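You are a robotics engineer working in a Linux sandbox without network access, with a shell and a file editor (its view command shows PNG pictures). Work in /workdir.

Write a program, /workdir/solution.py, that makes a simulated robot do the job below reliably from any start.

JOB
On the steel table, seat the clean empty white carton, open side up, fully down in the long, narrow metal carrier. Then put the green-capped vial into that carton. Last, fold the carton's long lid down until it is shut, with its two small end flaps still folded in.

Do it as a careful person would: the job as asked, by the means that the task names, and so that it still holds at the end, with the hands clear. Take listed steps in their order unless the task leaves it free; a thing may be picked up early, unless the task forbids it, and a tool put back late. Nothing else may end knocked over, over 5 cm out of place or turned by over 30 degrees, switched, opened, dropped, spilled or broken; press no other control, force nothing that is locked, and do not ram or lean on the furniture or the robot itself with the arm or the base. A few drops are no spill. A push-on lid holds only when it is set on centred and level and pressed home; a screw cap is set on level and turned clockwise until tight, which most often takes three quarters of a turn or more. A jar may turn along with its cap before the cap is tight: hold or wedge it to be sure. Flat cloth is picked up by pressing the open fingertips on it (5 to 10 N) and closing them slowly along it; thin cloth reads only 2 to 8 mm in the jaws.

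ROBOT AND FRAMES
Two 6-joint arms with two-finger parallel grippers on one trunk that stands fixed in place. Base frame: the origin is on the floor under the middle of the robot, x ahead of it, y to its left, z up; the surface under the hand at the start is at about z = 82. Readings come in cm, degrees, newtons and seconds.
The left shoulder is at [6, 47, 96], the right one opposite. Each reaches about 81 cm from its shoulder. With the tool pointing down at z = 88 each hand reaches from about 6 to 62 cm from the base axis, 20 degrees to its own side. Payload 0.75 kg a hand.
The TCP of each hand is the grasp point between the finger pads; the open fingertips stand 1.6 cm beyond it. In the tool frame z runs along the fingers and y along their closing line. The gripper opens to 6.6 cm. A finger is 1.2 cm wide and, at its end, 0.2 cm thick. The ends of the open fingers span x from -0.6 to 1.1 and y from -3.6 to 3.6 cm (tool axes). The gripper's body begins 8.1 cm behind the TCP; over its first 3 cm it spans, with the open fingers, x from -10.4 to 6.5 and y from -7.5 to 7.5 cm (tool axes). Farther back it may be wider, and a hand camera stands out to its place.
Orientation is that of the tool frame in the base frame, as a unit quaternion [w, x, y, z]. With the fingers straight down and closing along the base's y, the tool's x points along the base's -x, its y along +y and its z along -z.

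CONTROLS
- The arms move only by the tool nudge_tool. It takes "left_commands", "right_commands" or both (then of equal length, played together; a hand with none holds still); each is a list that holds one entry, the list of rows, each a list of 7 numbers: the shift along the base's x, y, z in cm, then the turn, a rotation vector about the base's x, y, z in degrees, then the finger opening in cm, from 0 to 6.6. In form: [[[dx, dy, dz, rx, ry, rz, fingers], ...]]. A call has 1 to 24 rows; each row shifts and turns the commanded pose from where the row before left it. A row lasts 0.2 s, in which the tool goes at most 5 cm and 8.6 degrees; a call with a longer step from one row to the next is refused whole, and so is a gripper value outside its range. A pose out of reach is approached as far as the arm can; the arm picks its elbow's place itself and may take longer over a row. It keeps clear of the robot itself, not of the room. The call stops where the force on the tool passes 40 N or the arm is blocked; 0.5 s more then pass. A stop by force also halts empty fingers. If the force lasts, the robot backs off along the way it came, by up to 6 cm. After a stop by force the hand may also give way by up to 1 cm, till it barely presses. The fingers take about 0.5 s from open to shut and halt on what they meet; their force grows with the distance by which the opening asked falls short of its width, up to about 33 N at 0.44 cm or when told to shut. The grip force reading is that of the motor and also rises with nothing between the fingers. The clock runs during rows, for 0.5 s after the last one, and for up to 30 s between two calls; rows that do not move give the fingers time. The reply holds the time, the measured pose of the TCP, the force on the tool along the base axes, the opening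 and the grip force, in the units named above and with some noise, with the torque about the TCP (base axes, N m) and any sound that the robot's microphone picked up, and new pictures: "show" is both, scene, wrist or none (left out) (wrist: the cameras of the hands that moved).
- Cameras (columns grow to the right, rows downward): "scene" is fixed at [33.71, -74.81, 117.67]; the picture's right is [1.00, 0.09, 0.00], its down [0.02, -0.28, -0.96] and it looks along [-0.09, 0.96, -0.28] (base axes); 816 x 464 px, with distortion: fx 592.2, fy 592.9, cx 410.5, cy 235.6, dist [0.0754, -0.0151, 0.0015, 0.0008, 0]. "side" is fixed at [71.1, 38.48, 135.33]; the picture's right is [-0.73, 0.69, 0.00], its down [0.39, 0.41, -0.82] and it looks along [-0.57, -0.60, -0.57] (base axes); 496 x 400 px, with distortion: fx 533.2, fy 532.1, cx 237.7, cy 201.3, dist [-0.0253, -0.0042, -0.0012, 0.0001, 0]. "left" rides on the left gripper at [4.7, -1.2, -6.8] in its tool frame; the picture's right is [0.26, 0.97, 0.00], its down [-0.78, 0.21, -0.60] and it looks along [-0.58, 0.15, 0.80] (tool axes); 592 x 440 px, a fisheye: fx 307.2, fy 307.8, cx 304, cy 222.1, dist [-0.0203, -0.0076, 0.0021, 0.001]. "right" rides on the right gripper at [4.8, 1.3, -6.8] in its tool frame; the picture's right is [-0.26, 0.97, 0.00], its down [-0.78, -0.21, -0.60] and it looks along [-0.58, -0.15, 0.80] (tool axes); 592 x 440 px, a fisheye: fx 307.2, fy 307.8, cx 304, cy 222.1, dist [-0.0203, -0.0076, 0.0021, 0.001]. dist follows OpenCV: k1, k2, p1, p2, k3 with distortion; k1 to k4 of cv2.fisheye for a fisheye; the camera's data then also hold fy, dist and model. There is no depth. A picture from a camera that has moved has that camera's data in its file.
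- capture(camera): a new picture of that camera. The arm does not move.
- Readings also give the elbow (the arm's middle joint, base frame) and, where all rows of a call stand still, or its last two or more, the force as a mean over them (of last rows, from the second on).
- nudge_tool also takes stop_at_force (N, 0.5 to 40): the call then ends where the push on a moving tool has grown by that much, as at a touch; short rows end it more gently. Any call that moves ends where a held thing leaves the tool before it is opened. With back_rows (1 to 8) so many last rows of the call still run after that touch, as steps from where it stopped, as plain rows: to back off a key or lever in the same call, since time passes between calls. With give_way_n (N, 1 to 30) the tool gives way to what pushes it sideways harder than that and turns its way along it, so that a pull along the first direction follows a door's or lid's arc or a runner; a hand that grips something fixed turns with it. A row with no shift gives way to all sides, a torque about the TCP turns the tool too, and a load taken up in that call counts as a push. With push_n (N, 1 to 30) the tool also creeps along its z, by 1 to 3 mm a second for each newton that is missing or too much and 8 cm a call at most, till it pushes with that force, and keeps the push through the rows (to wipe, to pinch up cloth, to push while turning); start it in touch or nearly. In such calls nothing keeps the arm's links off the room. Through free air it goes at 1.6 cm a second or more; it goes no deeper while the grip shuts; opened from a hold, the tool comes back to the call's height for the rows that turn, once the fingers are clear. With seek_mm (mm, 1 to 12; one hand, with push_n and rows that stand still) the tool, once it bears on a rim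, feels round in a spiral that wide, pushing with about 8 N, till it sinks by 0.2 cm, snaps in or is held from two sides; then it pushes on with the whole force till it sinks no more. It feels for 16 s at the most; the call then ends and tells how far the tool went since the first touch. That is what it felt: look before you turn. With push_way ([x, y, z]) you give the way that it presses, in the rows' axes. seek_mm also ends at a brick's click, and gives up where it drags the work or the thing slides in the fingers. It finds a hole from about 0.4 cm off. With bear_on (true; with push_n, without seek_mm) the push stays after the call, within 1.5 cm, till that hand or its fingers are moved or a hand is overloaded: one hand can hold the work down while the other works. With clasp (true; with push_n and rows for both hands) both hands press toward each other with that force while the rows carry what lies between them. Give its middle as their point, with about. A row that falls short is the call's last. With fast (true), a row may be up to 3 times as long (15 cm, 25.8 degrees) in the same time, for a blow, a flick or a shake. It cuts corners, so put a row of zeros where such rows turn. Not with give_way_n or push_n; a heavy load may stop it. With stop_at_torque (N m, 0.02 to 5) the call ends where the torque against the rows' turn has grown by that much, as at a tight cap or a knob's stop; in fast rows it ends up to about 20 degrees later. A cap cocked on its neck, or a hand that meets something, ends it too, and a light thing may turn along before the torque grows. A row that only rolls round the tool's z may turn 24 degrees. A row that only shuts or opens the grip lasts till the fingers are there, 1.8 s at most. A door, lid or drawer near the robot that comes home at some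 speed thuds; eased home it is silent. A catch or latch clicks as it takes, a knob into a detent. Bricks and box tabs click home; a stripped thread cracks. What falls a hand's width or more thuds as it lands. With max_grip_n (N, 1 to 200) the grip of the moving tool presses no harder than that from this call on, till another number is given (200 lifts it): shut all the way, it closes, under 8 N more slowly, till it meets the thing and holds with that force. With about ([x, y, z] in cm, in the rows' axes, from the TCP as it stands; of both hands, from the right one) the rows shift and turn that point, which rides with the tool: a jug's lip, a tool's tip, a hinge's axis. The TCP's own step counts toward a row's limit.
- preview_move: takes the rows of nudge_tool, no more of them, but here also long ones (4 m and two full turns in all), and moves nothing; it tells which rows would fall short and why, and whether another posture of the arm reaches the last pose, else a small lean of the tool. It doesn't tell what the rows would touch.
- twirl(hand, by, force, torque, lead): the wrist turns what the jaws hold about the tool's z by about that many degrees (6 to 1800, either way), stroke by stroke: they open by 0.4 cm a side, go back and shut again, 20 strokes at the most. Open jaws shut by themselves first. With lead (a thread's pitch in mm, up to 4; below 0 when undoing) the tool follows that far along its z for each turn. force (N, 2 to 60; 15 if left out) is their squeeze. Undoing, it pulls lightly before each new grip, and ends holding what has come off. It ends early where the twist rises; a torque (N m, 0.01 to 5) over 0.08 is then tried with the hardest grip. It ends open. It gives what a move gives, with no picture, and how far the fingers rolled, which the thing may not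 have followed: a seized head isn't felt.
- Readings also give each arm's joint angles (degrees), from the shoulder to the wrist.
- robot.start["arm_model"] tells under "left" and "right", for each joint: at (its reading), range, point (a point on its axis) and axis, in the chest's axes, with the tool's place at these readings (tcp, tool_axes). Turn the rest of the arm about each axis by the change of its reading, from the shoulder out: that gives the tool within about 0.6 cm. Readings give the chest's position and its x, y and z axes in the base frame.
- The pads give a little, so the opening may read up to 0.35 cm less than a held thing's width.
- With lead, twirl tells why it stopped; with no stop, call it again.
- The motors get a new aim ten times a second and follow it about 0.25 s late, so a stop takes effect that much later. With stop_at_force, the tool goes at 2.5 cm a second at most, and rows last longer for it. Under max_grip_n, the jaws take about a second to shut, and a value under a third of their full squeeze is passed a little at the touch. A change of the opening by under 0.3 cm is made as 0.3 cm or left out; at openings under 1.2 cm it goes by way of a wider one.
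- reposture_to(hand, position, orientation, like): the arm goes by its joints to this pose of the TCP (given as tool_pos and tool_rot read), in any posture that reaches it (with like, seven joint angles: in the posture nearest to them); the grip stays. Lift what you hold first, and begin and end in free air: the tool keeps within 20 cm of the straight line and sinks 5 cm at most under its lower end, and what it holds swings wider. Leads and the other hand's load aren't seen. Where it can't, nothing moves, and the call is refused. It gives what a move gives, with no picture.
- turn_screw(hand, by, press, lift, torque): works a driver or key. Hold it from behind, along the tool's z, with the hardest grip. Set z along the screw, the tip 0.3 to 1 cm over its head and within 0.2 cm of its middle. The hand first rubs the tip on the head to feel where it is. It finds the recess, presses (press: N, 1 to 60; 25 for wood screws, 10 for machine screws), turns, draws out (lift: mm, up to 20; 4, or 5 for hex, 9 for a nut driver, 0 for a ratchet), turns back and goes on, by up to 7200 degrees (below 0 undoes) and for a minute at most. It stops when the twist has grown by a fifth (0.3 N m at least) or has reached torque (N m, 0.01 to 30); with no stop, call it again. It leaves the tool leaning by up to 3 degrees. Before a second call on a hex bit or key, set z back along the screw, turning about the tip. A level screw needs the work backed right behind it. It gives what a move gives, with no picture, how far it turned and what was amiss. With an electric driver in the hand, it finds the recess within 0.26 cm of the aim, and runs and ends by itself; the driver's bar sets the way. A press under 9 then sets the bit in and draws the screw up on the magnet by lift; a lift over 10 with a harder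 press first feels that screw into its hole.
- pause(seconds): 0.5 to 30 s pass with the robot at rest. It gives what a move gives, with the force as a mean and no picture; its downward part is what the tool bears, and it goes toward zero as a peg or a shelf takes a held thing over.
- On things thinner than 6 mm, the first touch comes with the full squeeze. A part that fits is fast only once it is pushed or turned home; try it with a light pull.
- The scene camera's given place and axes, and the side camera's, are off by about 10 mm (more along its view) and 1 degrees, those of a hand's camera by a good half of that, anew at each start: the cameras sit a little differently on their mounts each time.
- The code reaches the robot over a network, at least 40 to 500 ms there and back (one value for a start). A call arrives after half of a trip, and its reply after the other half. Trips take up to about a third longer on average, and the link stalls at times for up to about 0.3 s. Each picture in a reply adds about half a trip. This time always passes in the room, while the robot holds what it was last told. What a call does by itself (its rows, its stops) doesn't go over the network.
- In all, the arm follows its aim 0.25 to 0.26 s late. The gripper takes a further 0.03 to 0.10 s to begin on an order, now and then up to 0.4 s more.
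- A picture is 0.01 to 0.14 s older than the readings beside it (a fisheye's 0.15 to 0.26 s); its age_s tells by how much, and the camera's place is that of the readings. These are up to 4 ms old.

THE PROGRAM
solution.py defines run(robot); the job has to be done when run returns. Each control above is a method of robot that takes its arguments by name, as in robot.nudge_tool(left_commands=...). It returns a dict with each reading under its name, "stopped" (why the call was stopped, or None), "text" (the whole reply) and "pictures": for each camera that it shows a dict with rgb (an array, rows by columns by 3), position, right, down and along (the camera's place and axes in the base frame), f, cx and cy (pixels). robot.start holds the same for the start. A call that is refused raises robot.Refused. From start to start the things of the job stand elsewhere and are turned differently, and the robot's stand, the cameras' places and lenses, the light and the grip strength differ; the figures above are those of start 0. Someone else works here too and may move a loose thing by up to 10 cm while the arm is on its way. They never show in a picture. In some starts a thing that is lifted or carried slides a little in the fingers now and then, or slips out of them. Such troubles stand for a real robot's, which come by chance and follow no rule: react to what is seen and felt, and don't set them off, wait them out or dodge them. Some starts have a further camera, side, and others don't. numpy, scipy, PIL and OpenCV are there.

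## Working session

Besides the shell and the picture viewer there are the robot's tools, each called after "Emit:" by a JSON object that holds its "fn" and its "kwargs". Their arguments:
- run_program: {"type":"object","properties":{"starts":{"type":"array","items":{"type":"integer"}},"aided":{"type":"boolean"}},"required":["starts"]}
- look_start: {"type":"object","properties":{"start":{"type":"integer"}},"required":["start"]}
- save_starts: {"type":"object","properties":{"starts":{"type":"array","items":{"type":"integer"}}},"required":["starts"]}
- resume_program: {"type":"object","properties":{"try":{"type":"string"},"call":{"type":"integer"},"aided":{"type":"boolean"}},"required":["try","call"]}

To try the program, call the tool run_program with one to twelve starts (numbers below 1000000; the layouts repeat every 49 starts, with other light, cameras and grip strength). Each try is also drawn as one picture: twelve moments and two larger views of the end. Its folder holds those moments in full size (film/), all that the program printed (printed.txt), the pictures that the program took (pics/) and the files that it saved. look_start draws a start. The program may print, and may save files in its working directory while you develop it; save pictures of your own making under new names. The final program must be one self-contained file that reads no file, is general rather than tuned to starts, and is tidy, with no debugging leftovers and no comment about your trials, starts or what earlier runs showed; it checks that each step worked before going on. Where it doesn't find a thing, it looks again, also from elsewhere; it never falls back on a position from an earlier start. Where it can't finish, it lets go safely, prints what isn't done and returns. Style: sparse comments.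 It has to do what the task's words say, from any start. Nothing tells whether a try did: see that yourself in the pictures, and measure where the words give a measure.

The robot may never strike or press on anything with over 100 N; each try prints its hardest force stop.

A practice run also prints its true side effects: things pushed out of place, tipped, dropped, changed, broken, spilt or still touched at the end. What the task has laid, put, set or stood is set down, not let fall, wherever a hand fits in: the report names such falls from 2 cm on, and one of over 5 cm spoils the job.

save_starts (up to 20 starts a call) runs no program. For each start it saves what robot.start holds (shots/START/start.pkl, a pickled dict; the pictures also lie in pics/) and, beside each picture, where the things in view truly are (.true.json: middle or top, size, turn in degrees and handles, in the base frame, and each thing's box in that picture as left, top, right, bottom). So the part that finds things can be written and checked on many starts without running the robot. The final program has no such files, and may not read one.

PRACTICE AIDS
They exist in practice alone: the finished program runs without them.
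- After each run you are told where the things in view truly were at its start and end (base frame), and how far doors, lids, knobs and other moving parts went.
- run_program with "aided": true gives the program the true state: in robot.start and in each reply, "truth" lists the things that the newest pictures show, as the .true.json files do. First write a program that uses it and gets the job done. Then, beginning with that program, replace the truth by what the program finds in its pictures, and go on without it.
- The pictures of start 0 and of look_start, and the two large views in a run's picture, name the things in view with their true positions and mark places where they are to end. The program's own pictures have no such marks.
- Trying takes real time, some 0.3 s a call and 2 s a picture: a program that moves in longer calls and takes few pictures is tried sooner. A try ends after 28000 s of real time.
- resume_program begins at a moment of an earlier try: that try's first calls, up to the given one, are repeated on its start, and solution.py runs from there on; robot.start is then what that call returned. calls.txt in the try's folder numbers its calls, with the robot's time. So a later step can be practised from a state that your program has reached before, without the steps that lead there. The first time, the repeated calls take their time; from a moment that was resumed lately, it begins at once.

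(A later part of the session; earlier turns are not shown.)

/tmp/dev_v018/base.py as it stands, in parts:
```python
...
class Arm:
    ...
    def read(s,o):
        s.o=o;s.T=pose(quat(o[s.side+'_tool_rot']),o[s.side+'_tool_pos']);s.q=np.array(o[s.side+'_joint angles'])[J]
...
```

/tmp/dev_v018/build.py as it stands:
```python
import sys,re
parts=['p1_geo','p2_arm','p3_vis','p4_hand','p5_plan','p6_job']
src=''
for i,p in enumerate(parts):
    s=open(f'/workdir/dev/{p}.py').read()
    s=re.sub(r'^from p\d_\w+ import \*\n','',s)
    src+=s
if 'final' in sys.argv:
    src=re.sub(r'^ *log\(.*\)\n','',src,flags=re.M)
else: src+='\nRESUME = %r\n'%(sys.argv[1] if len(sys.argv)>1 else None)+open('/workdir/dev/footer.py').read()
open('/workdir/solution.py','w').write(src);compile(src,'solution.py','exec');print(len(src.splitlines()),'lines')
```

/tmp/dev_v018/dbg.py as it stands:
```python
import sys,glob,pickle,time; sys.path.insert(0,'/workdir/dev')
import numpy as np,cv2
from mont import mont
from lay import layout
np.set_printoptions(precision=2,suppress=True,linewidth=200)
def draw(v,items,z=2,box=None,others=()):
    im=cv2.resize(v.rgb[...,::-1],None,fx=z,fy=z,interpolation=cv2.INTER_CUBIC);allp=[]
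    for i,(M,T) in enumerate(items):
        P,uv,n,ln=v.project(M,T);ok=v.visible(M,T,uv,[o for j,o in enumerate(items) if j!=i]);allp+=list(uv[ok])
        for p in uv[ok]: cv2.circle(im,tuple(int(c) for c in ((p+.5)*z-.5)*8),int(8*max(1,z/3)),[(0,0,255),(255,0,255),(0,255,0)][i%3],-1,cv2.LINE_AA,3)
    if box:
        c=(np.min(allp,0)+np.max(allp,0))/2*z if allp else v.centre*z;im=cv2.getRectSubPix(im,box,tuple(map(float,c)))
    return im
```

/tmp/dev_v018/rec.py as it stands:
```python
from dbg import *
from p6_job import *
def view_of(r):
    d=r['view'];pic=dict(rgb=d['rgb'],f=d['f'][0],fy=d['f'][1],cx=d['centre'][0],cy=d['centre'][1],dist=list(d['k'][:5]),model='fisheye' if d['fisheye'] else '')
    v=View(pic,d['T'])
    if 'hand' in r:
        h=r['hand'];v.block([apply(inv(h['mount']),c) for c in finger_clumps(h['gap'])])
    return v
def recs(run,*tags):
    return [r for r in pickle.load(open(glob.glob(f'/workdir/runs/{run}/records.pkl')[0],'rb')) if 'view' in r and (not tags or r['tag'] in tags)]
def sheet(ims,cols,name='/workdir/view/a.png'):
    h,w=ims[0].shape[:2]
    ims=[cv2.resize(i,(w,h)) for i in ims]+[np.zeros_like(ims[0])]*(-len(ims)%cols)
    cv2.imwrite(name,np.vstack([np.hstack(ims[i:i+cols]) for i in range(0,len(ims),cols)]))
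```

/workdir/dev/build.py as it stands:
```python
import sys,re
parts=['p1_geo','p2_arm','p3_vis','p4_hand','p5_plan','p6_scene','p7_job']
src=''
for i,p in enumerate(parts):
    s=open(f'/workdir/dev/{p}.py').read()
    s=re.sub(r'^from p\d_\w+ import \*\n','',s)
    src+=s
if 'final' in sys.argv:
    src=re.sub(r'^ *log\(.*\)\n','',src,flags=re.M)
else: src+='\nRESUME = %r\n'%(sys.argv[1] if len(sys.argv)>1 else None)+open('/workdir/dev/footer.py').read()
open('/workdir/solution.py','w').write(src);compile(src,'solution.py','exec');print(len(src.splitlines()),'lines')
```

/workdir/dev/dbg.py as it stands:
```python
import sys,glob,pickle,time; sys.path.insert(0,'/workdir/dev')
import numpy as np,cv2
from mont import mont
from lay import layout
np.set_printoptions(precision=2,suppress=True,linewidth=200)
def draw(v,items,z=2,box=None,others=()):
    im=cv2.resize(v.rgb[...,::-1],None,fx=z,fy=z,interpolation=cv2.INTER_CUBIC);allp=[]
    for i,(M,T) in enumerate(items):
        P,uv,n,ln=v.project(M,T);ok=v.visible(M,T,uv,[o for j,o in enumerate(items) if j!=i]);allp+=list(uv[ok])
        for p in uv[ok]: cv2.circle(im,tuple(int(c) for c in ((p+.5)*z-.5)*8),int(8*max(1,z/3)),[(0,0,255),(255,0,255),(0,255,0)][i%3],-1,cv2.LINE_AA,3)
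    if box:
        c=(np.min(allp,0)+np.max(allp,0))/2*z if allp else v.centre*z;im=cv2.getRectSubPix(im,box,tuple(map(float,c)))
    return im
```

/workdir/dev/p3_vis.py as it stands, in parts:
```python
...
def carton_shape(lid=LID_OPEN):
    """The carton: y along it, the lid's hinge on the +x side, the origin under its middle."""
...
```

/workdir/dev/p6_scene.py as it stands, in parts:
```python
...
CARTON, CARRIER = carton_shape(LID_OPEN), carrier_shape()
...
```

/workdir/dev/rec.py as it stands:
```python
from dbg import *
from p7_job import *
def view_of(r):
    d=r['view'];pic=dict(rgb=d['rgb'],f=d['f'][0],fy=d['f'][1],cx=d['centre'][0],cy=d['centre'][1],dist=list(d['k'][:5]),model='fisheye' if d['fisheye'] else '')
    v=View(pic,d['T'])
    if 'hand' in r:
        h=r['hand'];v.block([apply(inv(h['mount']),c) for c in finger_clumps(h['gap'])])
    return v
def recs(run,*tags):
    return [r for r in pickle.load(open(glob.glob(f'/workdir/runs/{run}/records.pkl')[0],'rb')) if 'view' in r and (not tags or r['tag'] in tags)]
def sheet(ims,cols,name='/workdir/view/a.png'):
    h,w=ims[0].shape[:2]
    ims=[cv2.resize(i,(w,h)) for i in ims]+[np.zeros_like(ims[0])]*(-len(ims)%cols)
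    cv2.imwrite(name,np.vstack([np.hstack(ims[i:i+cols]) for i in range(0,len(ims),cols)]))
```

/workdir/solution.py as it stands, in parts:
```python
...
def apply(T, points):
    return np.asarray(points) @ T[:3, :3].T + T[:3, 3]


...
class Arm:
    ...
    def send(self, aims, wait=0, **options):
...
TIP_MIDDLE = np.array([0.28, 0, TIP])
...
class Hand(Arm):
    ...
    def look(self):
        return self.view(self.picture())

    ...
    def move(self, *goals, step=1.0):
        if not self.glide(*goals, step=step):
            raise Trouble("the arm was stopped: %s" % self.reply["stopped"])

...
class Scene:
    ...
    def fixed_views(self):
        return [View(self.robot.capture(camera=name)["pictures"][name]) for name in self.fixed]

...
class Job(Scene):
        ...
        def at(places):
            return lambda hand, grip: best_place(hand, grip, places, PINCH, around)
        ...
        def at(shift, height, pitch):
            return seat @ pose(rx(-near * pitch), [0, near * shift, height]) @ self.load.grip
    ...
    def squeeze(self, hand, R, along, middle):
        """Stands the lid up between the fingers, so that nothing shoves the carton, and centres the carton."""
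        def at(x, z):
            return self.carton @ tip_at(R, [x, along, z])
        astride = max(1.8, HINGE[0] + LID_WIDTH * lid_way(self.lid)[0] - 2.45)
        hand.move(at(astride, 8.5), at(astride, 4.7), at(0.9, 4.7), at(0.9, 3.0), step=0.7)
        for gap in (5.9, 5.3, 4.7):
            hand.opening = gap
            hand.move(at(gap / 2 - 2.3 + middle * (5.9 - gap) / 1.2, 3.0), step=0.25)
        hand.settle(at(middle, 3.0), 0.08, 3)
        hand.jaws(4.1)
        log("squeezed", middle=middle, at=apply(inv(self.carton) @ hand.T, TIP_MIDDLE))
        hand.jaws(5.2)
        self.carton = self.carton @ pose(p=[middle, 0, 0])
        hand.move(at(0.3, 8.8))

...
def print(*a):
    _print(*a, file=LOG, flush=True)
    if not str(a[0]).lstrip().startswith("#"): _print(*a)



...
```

```bash
cd /workdir; sed -n 114,131p runs/020_start19/calls.txt | tr '\n' ';'; ls runs/020_start19/film runs/020_start19/pics | tr '\n' ' '; cd dev; python - <<'E'
from rec import *
ims=[]
for run,ns in [('020_start19',(113,116,137)),('020_start31',(13,43,137)),('020_start28',(146,149,168))]:
    for n in ns:
        r=[r for r in recs(run,'seated','refine','recognise') if r['n']==n][0];v=view_of(r)
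        it=[(CARRIER,r['T']),(carton_shape(r['lid']),r['T']@r['seat'])] if r['tag']=='seated' else [(CARRIER if r['shape']=='K' else CARTON,r['T'])]
        ims.append(draw(v,it,1))
sheet(ims,3)
E
```

```text
114 204.4 s nudge_tool;115 205.4 s nudge_tool;116 205.8 s capture;117 209.6 s nudge_tool;118 210.9 s nudge_tool;119 212.2 s nudge_tool;120 213.4 s nudge_tool;121 214.7 s nudge_tool;122 215.9 s nudge_tool;123 217.2 s nudge_tool;124 218.9 s nudge_tool;125 220.6 s nudge_tool;126 222.7 s nudge_tool;127 224.9 s nudge_tool;128 226.4 s nudge_tool;129 227.7 s nudge_tool;130 229.0 s nudge_tool;131 230.5 s nudge_tool;runs/020_start19/film: 00_0s.png 01_28s.png 02_51s.png 03_82s.png 04_110s.png 05_140s.png 06_167s.png 07_210s.png 08_250s.png 09_313s.png 10_370s.png 11_457s.png  runs/020_start19/pics: 000_left.json 000_left.png 000_right.json 000_right.png 000_scene.json 000_scene.png 000_side.json 000_side.png 017_left.json 017_left.png 023_left.json 023_left.png 029_left.json 029_left.png 033_left.json 033_left.png 040_left.json 040_left.png 044_left.json 044_left.png 050_left.json 050_left.png 055_left.json 055_left.png 059_left.json 059_left.png 066_left.json 066_left.png 077_left.json 077_left.png 087_right.json 087_right.png 097_left.json 097_left.png 104_left.json 104_left.png 107_left.json 107_left.png 117_left.json 117_left.png 132_left.json 132_left.png 138_left.json 138_left.png 141_left.json 141_left.png 165_left.json 165_left.png 168_left.json 168_left.png 173_scene.json 173_scene.png 174_side.json 174_side.png 179_right.json 179_right.png 185_right.json 185_right.png 194_left.json 194_left.png 202_right.json 202_right.png 211_left.json 211_left.png 220_right.json 220_right.png 229_left.json 229_left.png 237_right.json 237_right.png 246_left.json 246_left.png 255_right.json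 255_right.png 263_left.json 263_left.png 272_right.json 272_right.png 280_left.json 280_left.png 289_right.json 289_right.png 298_left.json 298_left.png 306_right.json 306_right.png 
```

View /workdir/view/a.png

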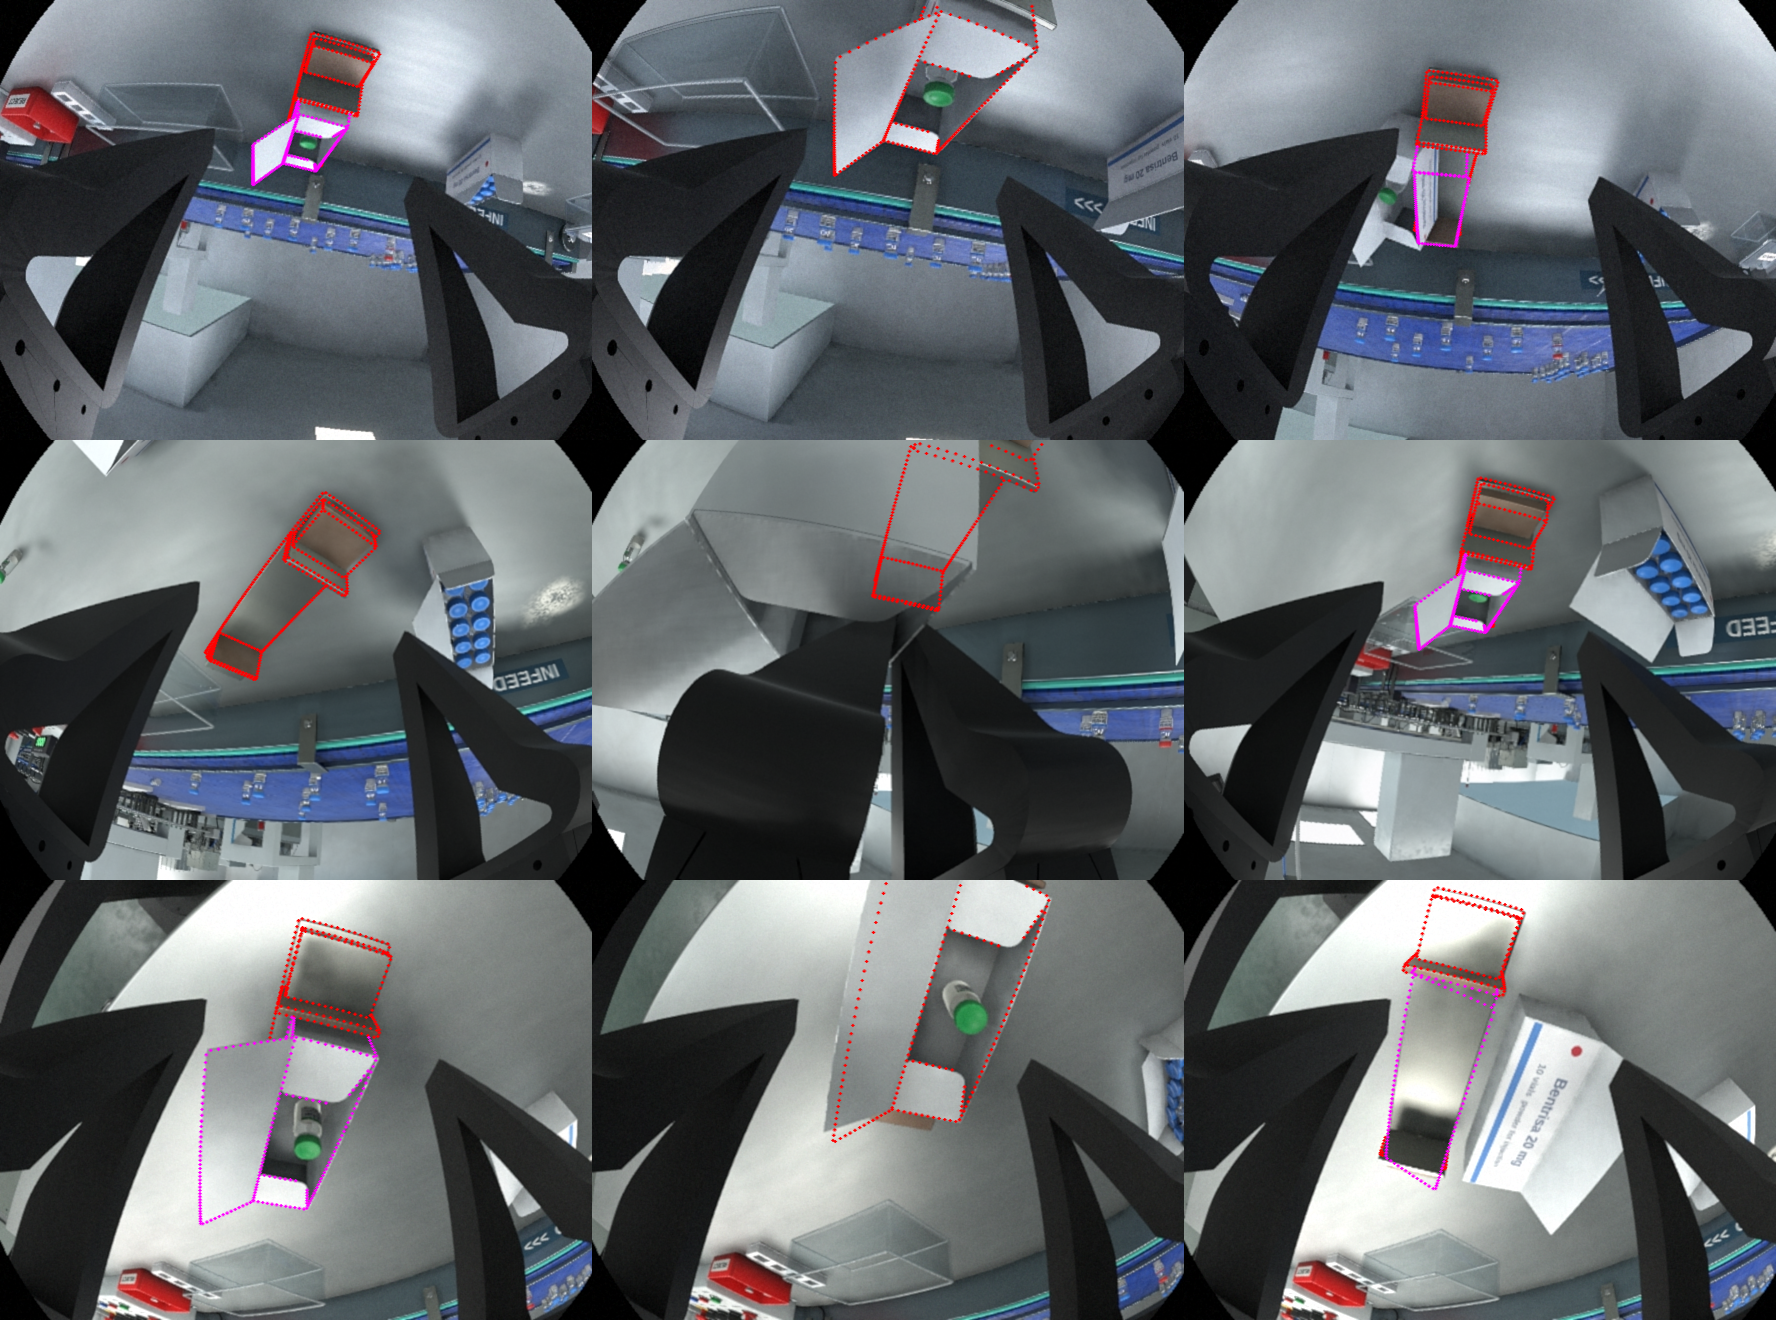

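```bash
cd /workdir; python dev/build.py /workdir/runs/020_start19/state_108.pkl; python - <<'E'
s=open('/workdir/solution.py').read()
s=s.replace('''        hand.move(at(astride, 8.5), at(astride, 4.7), at(0.9, 4.7), at(0.9, 3.0), step=0.7)
''','''        for p in [(astride, 8.5), (astride, 4.7), (0.9, 4.7), (0.9, 4.0),(0.9, 3.5),(0.9, 3.0)]:
            hand.move(at(*p), step=0.7); hand.send([],1)
            print(p, apply(inv(self.carton) @ hand.T, TIP_MIDDLE), hand.reply["left_ft_force"], hand.reply["left_torque"], hand.q, hand.q-hand.target, hand.reply["left_elbow"])
        hand.look(); self.fixed_views(); raise SystemExit
''')
open('/workdir/solution.py','w').write(s)
E
```

```text
1728 lines
```

Emit:
{"fn": "resume_program", "kwargs": {"try": "020_start19", "call": 108, "aided": true}}

```text
start 19: the program ran to its end; ended at 224 s after 24 calls; force stops 0; side effects: none; picture: runs/021_start19/film.png
truly, at the start (base frame, cm): empty carton middle [44.2, 23.7, 84.0], turned -13.0 degrees; carton carrier top [57.3, 3.9, 82.4], turned 82.0 degrees; green-capped vial middle [37.3, -13.8, 83.7], turned -90.0 degrees; empty carton top [44.2, 23.7, 82.2], turned -13.0 degrees; carton lid middle [47.2, 23.0, 87.6], turned to 130.3 degrees (shut 0.0, open 165.0); flip-off cap middle [37.3, -13.8, 85.6], turned -90.0 degrees; rear dust flap middle [45.2, 28.1, 86.1], turned to -0.0 degrees (shut 0.0, open 150.0); front dust flap middle [43.3, 19.3, 86.1], turned to -0.0 degrees (shut 0.0, open 150.0); front dust flap middle [52.9, 22.0, 87.3], turned to 112.0 degrees (shut 0.0, open 150.0); tool drawer middle [33.7, -11.8, 70.0], slid to 0.0 (shut 0.0, open 30.0); carton carrier middle [57.3, 3.9, 83.8], turned 82.0 degrees; packed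 vial middle [54.9, 23.0, 84.1], turned 153.0 degrees; packed vial middle [55.1, 21.3, 84.1], turned -75.0 degrees; transparent box middle [60.8, -13.0, 84.7], turned -88.0 degrees; carton lid middle [59.5, 19.5, 87.7], turned to 125.0 degrees (shut 0.0, open 165.0); packed vial middle [57.0, 23.2, 84.1], turned 81.0 degrees
truly, at the end (base frame, cm): empty carton middle [57.2, 3.9, 84.4], turned -99.0 degrees; carton carrier top [57.0, 3.9, 82.4], turned 81.0 degrees; green-capped vial middle [56.7, 3.8, 84.3], turned -70.0 degrees; empty carton top [57.2, 3.9, 82.6], turned -99.0 degrees; carton lid middle [56.7, 0.8, 88.0], turned to 131.9 degrees (shut 0.0, open 165.0); front dust flap middle [52.7, 4.5, 86.5], turned to -0.0 degrees (shut 0.0, open 150.0); flip-off cap middle [56.7, 3.8, 86.2], turned -70.0 degrees; carton carrier middle [57.0, 3.9, 83.8], turned 81.0 degrees; rear dust flap middle [61.6, 3.1, 86.5], turned to -0.0 degrees (shut 0.0, open 150.0); carton lid middle [59.5, 19.5, 87.7], turned to 125.0 degrees (shut 0.0, open 165.0); transparent box middle [60.8, -13.0, 84.7], turned -88.0 degrees; packed vial middle [55.1, 21.3, 84.1], turned -75.0 degrees; front dust flap middle [52.9, 22.0, 87.3], turned to 112.0 degrees (shut 0.0, open 150.0); packed vial middle [57.2, 21.5, 84.1], turned -37.0 degrees; packed vial middle [59.3, 21.6, 84.1], turned 126.0 degrees; packed vial middle [54.9, 23.0, 84.1], turned 153.0 degrees
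truly, parts that move: carton lid turns from 0 (shut) to 165 (open) degrees: 130.3 at the start, 130.3 to 130.3 on the way, 130.3 at the end; rear dust flap turns from 0 (shut) to 150 (open) degrees: -0 at the start, -0 to -0 on the way, -0 at the end; front dust flap turns from 0 (shut) to 150 (open) degrees: -0 at the start, -0 to -0 on the way, -0 at the end; front dust flap turns from 0 (shut) to 150 (open) degrees: 112 at the start, 112 to 112 on the way, 112 at the end; tool drawer slides from 0 (shut) to 300 (open) mm: 0 at the start, 0 to 0 on the way, 0 at the end; carton lid turns from 0 (shut) to 165 (open) degrees: 125 at the start, 125 to 125 on the way, 125 at the end; carton lid turns from 0 (shut) to 165 (open) degrees: 130.3 at the start, 130.3 to 131.6 on the way, 131.6 at the end; front dust flap turns from 0 (shut) to 150 (open) degrees: 112 at the start, 112 to 112 on the way, 112 at the end
(np.float64(1.8011601733900422), 8.5) [ 1.86 -2.97  8.67] [-13.2, 14.6, -0.3] [0.3, 0.05, 0.19] [ 50.74  41.98  62.01 -36.83  48.1   60.34] [-0.01 -0.2   0.16 -0.07 -0.32  0.61] [21.5, 27.99, 114.31]
(np.float64(1.8011601733900422), 4.7) [ 1.72 -3.03  4.75] [1.1, -2.4, 4.6] [0.19, 0.2, 0.24] [ 50.76  44.48  65.16 -40.36  43.9   65.26] [-0.02 -0.3   0.58 -0.43 -0.38  0.93] [22.01, 27.4, 113.22]
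(0.9, 4.7) [ 0.81 -3.04  4.57] [12.2, -16.0, -4.2] [0.23, 0.04, 0.16] [ 49.92  43.34  67.5  -40.26  42.49  64.79] [-0.14 -0.16  0.48  0.16 -0.46  0.14] [21.99, 27.87, 113.71]
(0.9, 4.0) [ 1.12 -2.86  4.3 ] [-6.8, 9.2, 3.3] [-0.06, 0.01, -0.03] [ 50.08  43.87  67.49 -41.55  41.49  66.48] [ 0.01 -0.2   0.11 -0.48 -0.76  0.92] [22.07, 27.8, 113.49]
(0.9, 3.5) [ 0.78 -3.18  3.29] [2.2, -2.3, 4.2] [-0.02, 0.15, 0.12] [ 50.1   44.29  68.31 -41.75  41.54  66.58] [ 0.02 -0.19  0.7  -0.2  -0.23  0.37] [22.19, 27.7, 113.3]
(0.9, 3.0) [ 1.02 -3.01  3.13] [-11.5, 14.2, 1.9] [0.25, 0.08, 0.14] [ 50.09  44.74  67.95 -41.98  40.95  67.19] [ 0.02 -0.17  0.13  0.06 -0.35  0.34] [22.3, 27.5, 113.1]
final rel [ 0.03 -0.2   0.35] lid 131.9 vial tilt 0
```

```bash
cd /workdir && wc -l dev/*.py && cat dev/build.py && cat dev/p1_geo.py dev/p2_arm.py
```

```text
    11 dev/a1.py
    33 dev/a2.py
     8 dev/a3.py
   112 dev/base.py
    11 dev/build.py
    15 dev/data.py
    23 dev/db.py
    19 dev/db2.py
    13 dev/dbg.py
    64 dev/exp.py
    54 dev/fing.py
    47 dev/fing2.py
    92 dev/footer.py
    26 dev/kin0.py
     9 dev/lay.py
    15 dev/mont.py
    26 dev/obst.py
   110 dev/p1_geo.py
   185 dev/p2_arm.py
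   326 dev/p3_vis.py
   204 dev/p4_hand.py
   139 dev/p5_plan.py
   307 dev/p6_scene.py
   369 dev/p7_job.py
    21 dev/reach.py
    23 dev/reach2.py
    14 dev/rec.py
     7 dev/t1.py
     7 dev/t10.py
    36 dev/t11.py
    14 dev/t12.py
    36 dev/t13.py
    30 dev/t14.py
     8 dev/t15.py
    11 dev/t16.py
    22 dev/t2.py
    24 dev/t3.py
     8 dev/t4.py
    14 dev/t5.py
    27 dev/t6.py
    20 dev/t7.py
    25 dev/t8.py
    11 dev/t9.py
    18 dev/tab.py
   147 dev/vis.py
  2741 total
import sys,re
parts=['p1_geo','p2_arm','p3_vis','p4_hand','p5_plan','p6_scene','p7_job']
src=''
for i,p in enumerate(parts):
    s=open(f'/workdir/dev/{p}.py').read()
    s=re.sub(r'^from p\d_\w+ import \*\n','',s)
    src+=s
if 'final' in sys.argv:
    src=re.sub(r'^ *log\(.*\)\n','',src,flags=re.M)
else: src+='\nRESUME = %r\n'%(sys.argv[1] if len(sys.argv)>1 else None)+open('/workdir/dev/footer.py').read()
open('/workdir/solution.py','w').write(src);compile(src,'solution.py','exec');print(len(src.splitlines()),'lines')
from collections import namedtuple
from contextlib import suppress
from dataclasses import dataclass
from functools import cache, cached_property
from itertools import chain, product

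import cv2
import numpy as np
from numpy.linalg import inv, norm
from scipy.spatial.transform import Rotation

TABLE = 82.0
UP = np.array([0.0, 0.0, 1.0])
DOWN = np.diag([-1.0, 1.0, -1.0])
TIP = 1.6
OPEN = 6.6


class Trouble(Exception):
    pass


def first(pair):
    return pair[0]


# ---------------------------------------------------------------- geometry

def rot(vector):
    return cv2.Rodrigues(np.radians(np.asarray(vector, float)))[0]


def rotvec(R):
    return Rotation.from_matrix(R).as_rotvec(degrees=True)


def rx(a):
    return rot([a, 0, 0])


def ry(a):
    return rot([0, a, 0])


def rz(a):
    return rot([0, 0, a])


def pose(R=np.eye(3), p=(0, 0, 0)):
    T = np.eye(4)
    T[:3, :3], T[:3, 3] = R, p
    return T


def shifted(T, by):
    return pose(T[:3, :3], T[:3, 3] + by)


def raised(T, by):
    return shifted(T, by * UP)


def apply(T, points):
    return np.asarray(points) @ T[:3, :3].T + T[:3, 3]


def unit(v):
    return np.asarray(v, float) / (norm(v) + 1e-12)


def cross(a, b):
    return np.array([a[1] * b[2] - a[2] * b[1], a[2] * b[0] - a[0] * b[2], a[0] * b[1] - a[1] * b[0]])


def angle_about(axis, u, v):
    return np.degrees(np.arctan2(cross(u, v) @ axis, u @ v - (u @ axis) * (v @ axis)))


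def wrap(a, period=360):
    return (a + period / 2) % period - period / 2


def yaw_of(T):
    return np.degrees(np.arctan2(T[1, 0] - T[0, 1], T[0, 0] + T[1, 1]))


def tilt_of(T):
    return np.degrees(np.arccos(np.clip(T[2, 2], -1, 1)))


def levelling(T):
    """The least turn that brings T's z axis upright."""
    return rot(unit(cross(T[:3, 2], UP)) * tilt_of(T))


def on_table(x, y, yaw=0.0):
    return pose(rz(yaw), [x, y, TABLE])


def flattened(T, height=TABLE):
    return pose(rz(yaw_of(T)), [*T[:2, 3], height])


def apart(A, B):
    return norm(A[:3, 3] - B[:3, 3]), norm(rotvec(A[:3, :3] @ B[:3, :3].T))


def between(A, B, t):
    turn = rotvec(B[:3, :3] @ A[:3, :3].T)
    return pose(rot(turn * t) @ A[:3, :3], A[:3, 3] + t * (B[:3, 3] - A[:3, 3]))
from p1_geo import *


# ---------------------------------------------------------------- arms

JOINTS = [0, 1, 3, 4, 5, 6]
FRICTION = np.array([0.16, 1.1, 0.5, 0.18, 0.28, 0.22])
SAG_BASE = np.array([0, 0.26, -0.12, 0, 0, 0])
SAG_PER_CM = np.array([0, 0.034, 0.0085, 0, 0.04, 0])


class Chain:
    """Kinematics of one arm."""

    def __init__(self, start, side):
        model = start["arm_model"][side]
        self.at = np.array(model["at"])[JOINTS]
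        self.limits = np.array(model["range"])[JOINTS]
        self.axes = np.array([unit(model["axis"][j]) for j in JOINTS])
        self.points = np.array(model["point"])[JOINTS] + start["chest position"]
        axes = Rotation.from_matrix(np.array(model["tool_axes"]).T).as_matrix()
        self.tool = pose(axes, np.add(model["tcp"], start["chest position"]))
        self.shoulder = self.points[1]
        self.wrist = apply(inv(self.tool), self.points[4])

    def links(self, q):
        T, frames = np.eye(4), []
        for axis, point, turn in zip(self.axes, self.points, q - self.at):
            R = rot(axis * turn)
            T = T @ pose(R, point - R @ point)
            frames.append(T)
        return frames

    def forward(self, q):
        return self.links(q)[-1] @ self.tool

    def sag(self, q):
        frames = self.links(q)
        weight = apply(frames[-1] @ self.tool, [0, 0, -14])
        levers = [cross(F[:3, :3] @ a, weight - apply(F, p))[2] for F, a, p in zip(frames, self.axes, self.points)]
        return SAG_BASE + SAG_PER_CM * levers

    def solve(self, goal, margin=4):
        a = self.axes
        upper, fore = self.points[2] - self.shoulder, self.points[4] - self.points[2]
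        w = apply(goal, self.wrist) - self.shoulder
        c = (w @ w - upper @ upper - fore @ fore) / (2 * norm(upper) * norm(fore))
        if not -0.9 < c < 0.985:
            return None
        d0 = angle_about(a[0], upper + fore, w)
        d2 = np.degrees(np.arccos(c)) - angle_about(a[2], upper, fore)
        R0, R2 = rot(a[0] * d0), rot(a[2] * d2)
        d1 = angle_about(a[1], upper + R2 @ fore, R0.T @ w)
        M = (R0 @ rot(a[1] * d1) @ R2).T @ goal[:3, :3] @ self.tool[:3, :3].T
        d3 = angle_about(a[3], a[5], M @ a[5])
        R3 = rot(a[3] * d3)
        d4 = angle_about(a[4], a[5], R3.T @ M @ a[5])
        d5 = angle_about(a[5], a[4], (R3 @ rot(a[4] * d4)).T @ M @ a[4])
        q = wrap(self.at + [d0, d1, d2, d3, d4, d5])
        return q if np.all((q > self.limits[:, 0] + margin) & (q < self.limits[:, 1] - margin)) else None


class Arm:
    """Moves one hand. Poses are the readings, corrected by what its camera has shown of the table."""

    def __init__(self, robot, side):
        self.robot, self.side = robot, side
        self.chain = Chain(robot.start, side)
        self.skew, self.offset = np.eye(3), np.zeros(3)
        self.way, self.trim = np.zeros(6), np.zeros(6)
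        self.opening = OPEN
        self.take(robot.start)
        self.lose_aim()
        picture = robot.start["pictures"][side]
        self.mount = self.nominal = inv(self.reading) @ camera_pose(picture)

    def take(self, reply):
        w, x, y, z = reply[self.side + "_tool_rot"]
        self.reading = pose(Rotation.from_quat([x, y, z, w]).as_matrix(), reply[self.side + "_tool_pos"])
        q = self.chain.solve(self.reading, -20)
        self.q = np.array(reply[self.side + "_joint angles"])[JOINTS] if q is None else q
        self.gap = reply[self.side + "_opening"]
        self.reply = reply

    def corrected(self, reading):
        return pose(self.skew @ reading[:3, :3], reading[:3, 3] + self.offset)

    @property
    def T(self):
        return self.corrected(self.reading)

    def solve(self, goal, margin=4):
        return self.chain.solve(pose(self.skew.T @ goal[:3, :3], goal[:3, 3] - self.offset), margin)

    def lose_aim(self):
        self.target, self.way, self.adrift = self.q, np.zeros(6), True
        self.aim = self.lead()

    def sync(self):
        """Makes the commanded pose known, which the rows are counted from."""
        inward = unit((self.chain.shoulder - self.reading[:3, 3]) * [1, 1, 0])
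        x, y, z, w = Rotation.from_matrix(self.reading[:3, :3]).as_quat().tolist()
        for back in (2, 6):
            aim = shifted(self.reading, 1.5 * UP + back * inward)
            with suppress(self.robot.Refused):
                self.take(self.robot.reposture_to(hand=self.side, position=aim[:3, 3].tolist(), orientation=[w, x, y, z],
                                                  like=self.reply[self.side + "_joint angles"]))
                self.aim, self.target, self.adrift = aim, self.q, bool(self.reply["stopped"])
                return

    def send(self, aims, wait=0, **options):
        rows = []
        for aim in aims:
            shift, turn = aim[:3, 3] - self.aim[:3, 3], rotvec(aim[:3, :3] @ self.aim[:3, :3].T)
            n = 1 + int(max(norm(shift) / 4.9, norm(turn) / 8.5))
            rows += [[*(shift / n).tolist(), *(turn / n).tolist(), self.opening]] * n
            self.aim = aim
        rows += [[0, 0, 0, 0, 0, 0, self.opening]] * wait
        for i in range(0, len(rows), 24):
            self.take(self.robot.nudge_tool(**{self.side + "_commands": [rows[i:i + 24]]}, **options))
            if self.reply["stopped"]:
                self.lose_aim()
                return False
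        return True

    def lead(self):
        """The aim that leaves the joints at their target in spite of friction and weight."""
        return self.chain.forward(self.target + self.chain.sag(self.target) + self.way * FRICTION + self.trim)

    def follow(self, path, wait=0, **options):
        aims, turned_at = [], self.q
        for q in path:
            moves = np.abs(q - turned_at) > 0.08
            self.way = np.where(moves, np.sign(q - turned_at), self.way)
            turned_at = np.where(moves, q, turned_at)
            self.target = q
            aims.append(self.lead())
        return self.send(aims, wait, **options)

    def line(self, goals, step):
        path, last = [], self.corrected(self.chain.forward(self.target))
        for goal in goals:
            far, turn = apart(last, goal)
            n = 1 + int(max(far / step, turn / (2.5 * step)))
            path += [self.solve(between(last, goal, i / n), 1) for i in range(1, n + 1)]
            last = goal
        if any(q is None for q in path):
            raise Trouble("a place is out of reach")
        return path

    def glide(self, *goals, step=1.0, wait=0, **options):
        return self.follow(self.line(goals, step), wait, **options)

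    def swing(self, goal, wait=0):
        q = self.solve(goal, 1)
        if q is None:
            raise Trouble("a place is out of reach")
        far, turn = apart(self.T, goal)
        n = 1 + int(max(far / 3, turn / 7, np.abs(q - self.target).max() / 7))
        return self.follow([self.target + (q - self.target) * i / n for i in range(1, n + 1)], wait)

    def settle(self, goal, within=0.1, tries=4):
        q = self.solve(goal, 0)
        for _ in range(tries):
            far, turn = apart(self.T, goal)
            if q is None or (far < within and turn < 0.8):
                break
            error = q - self.q
            effect = np.abs(error) * np.radians([55, 55, 40, 20, 20, 8])
            acts = effect > min(0.4 * within, effect.max() / 2)
            onward = np.sign(error) == self.way
            missed = self.target - self.q
            self.trim += acts * np.where(onward, 0.8, 0.4) * np.clip(missed, -0.6, 0.6)
            self.way = np.where(acts, np.sign(error), self.way)
            self.target = np.where(acts, q, self.target)
            self.send([self.lead()], 1)

    def jaws(self, opening, **options):
        self.opening = float(opening)
        self.send([], 3, **options)


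def camera_pose(picture):
    axes = np.array([picture["right"], picture["down"], picture["along"]]).T
    return pose(Rotation.from_matrix(axes).as_matrix(), picture["position"])
```

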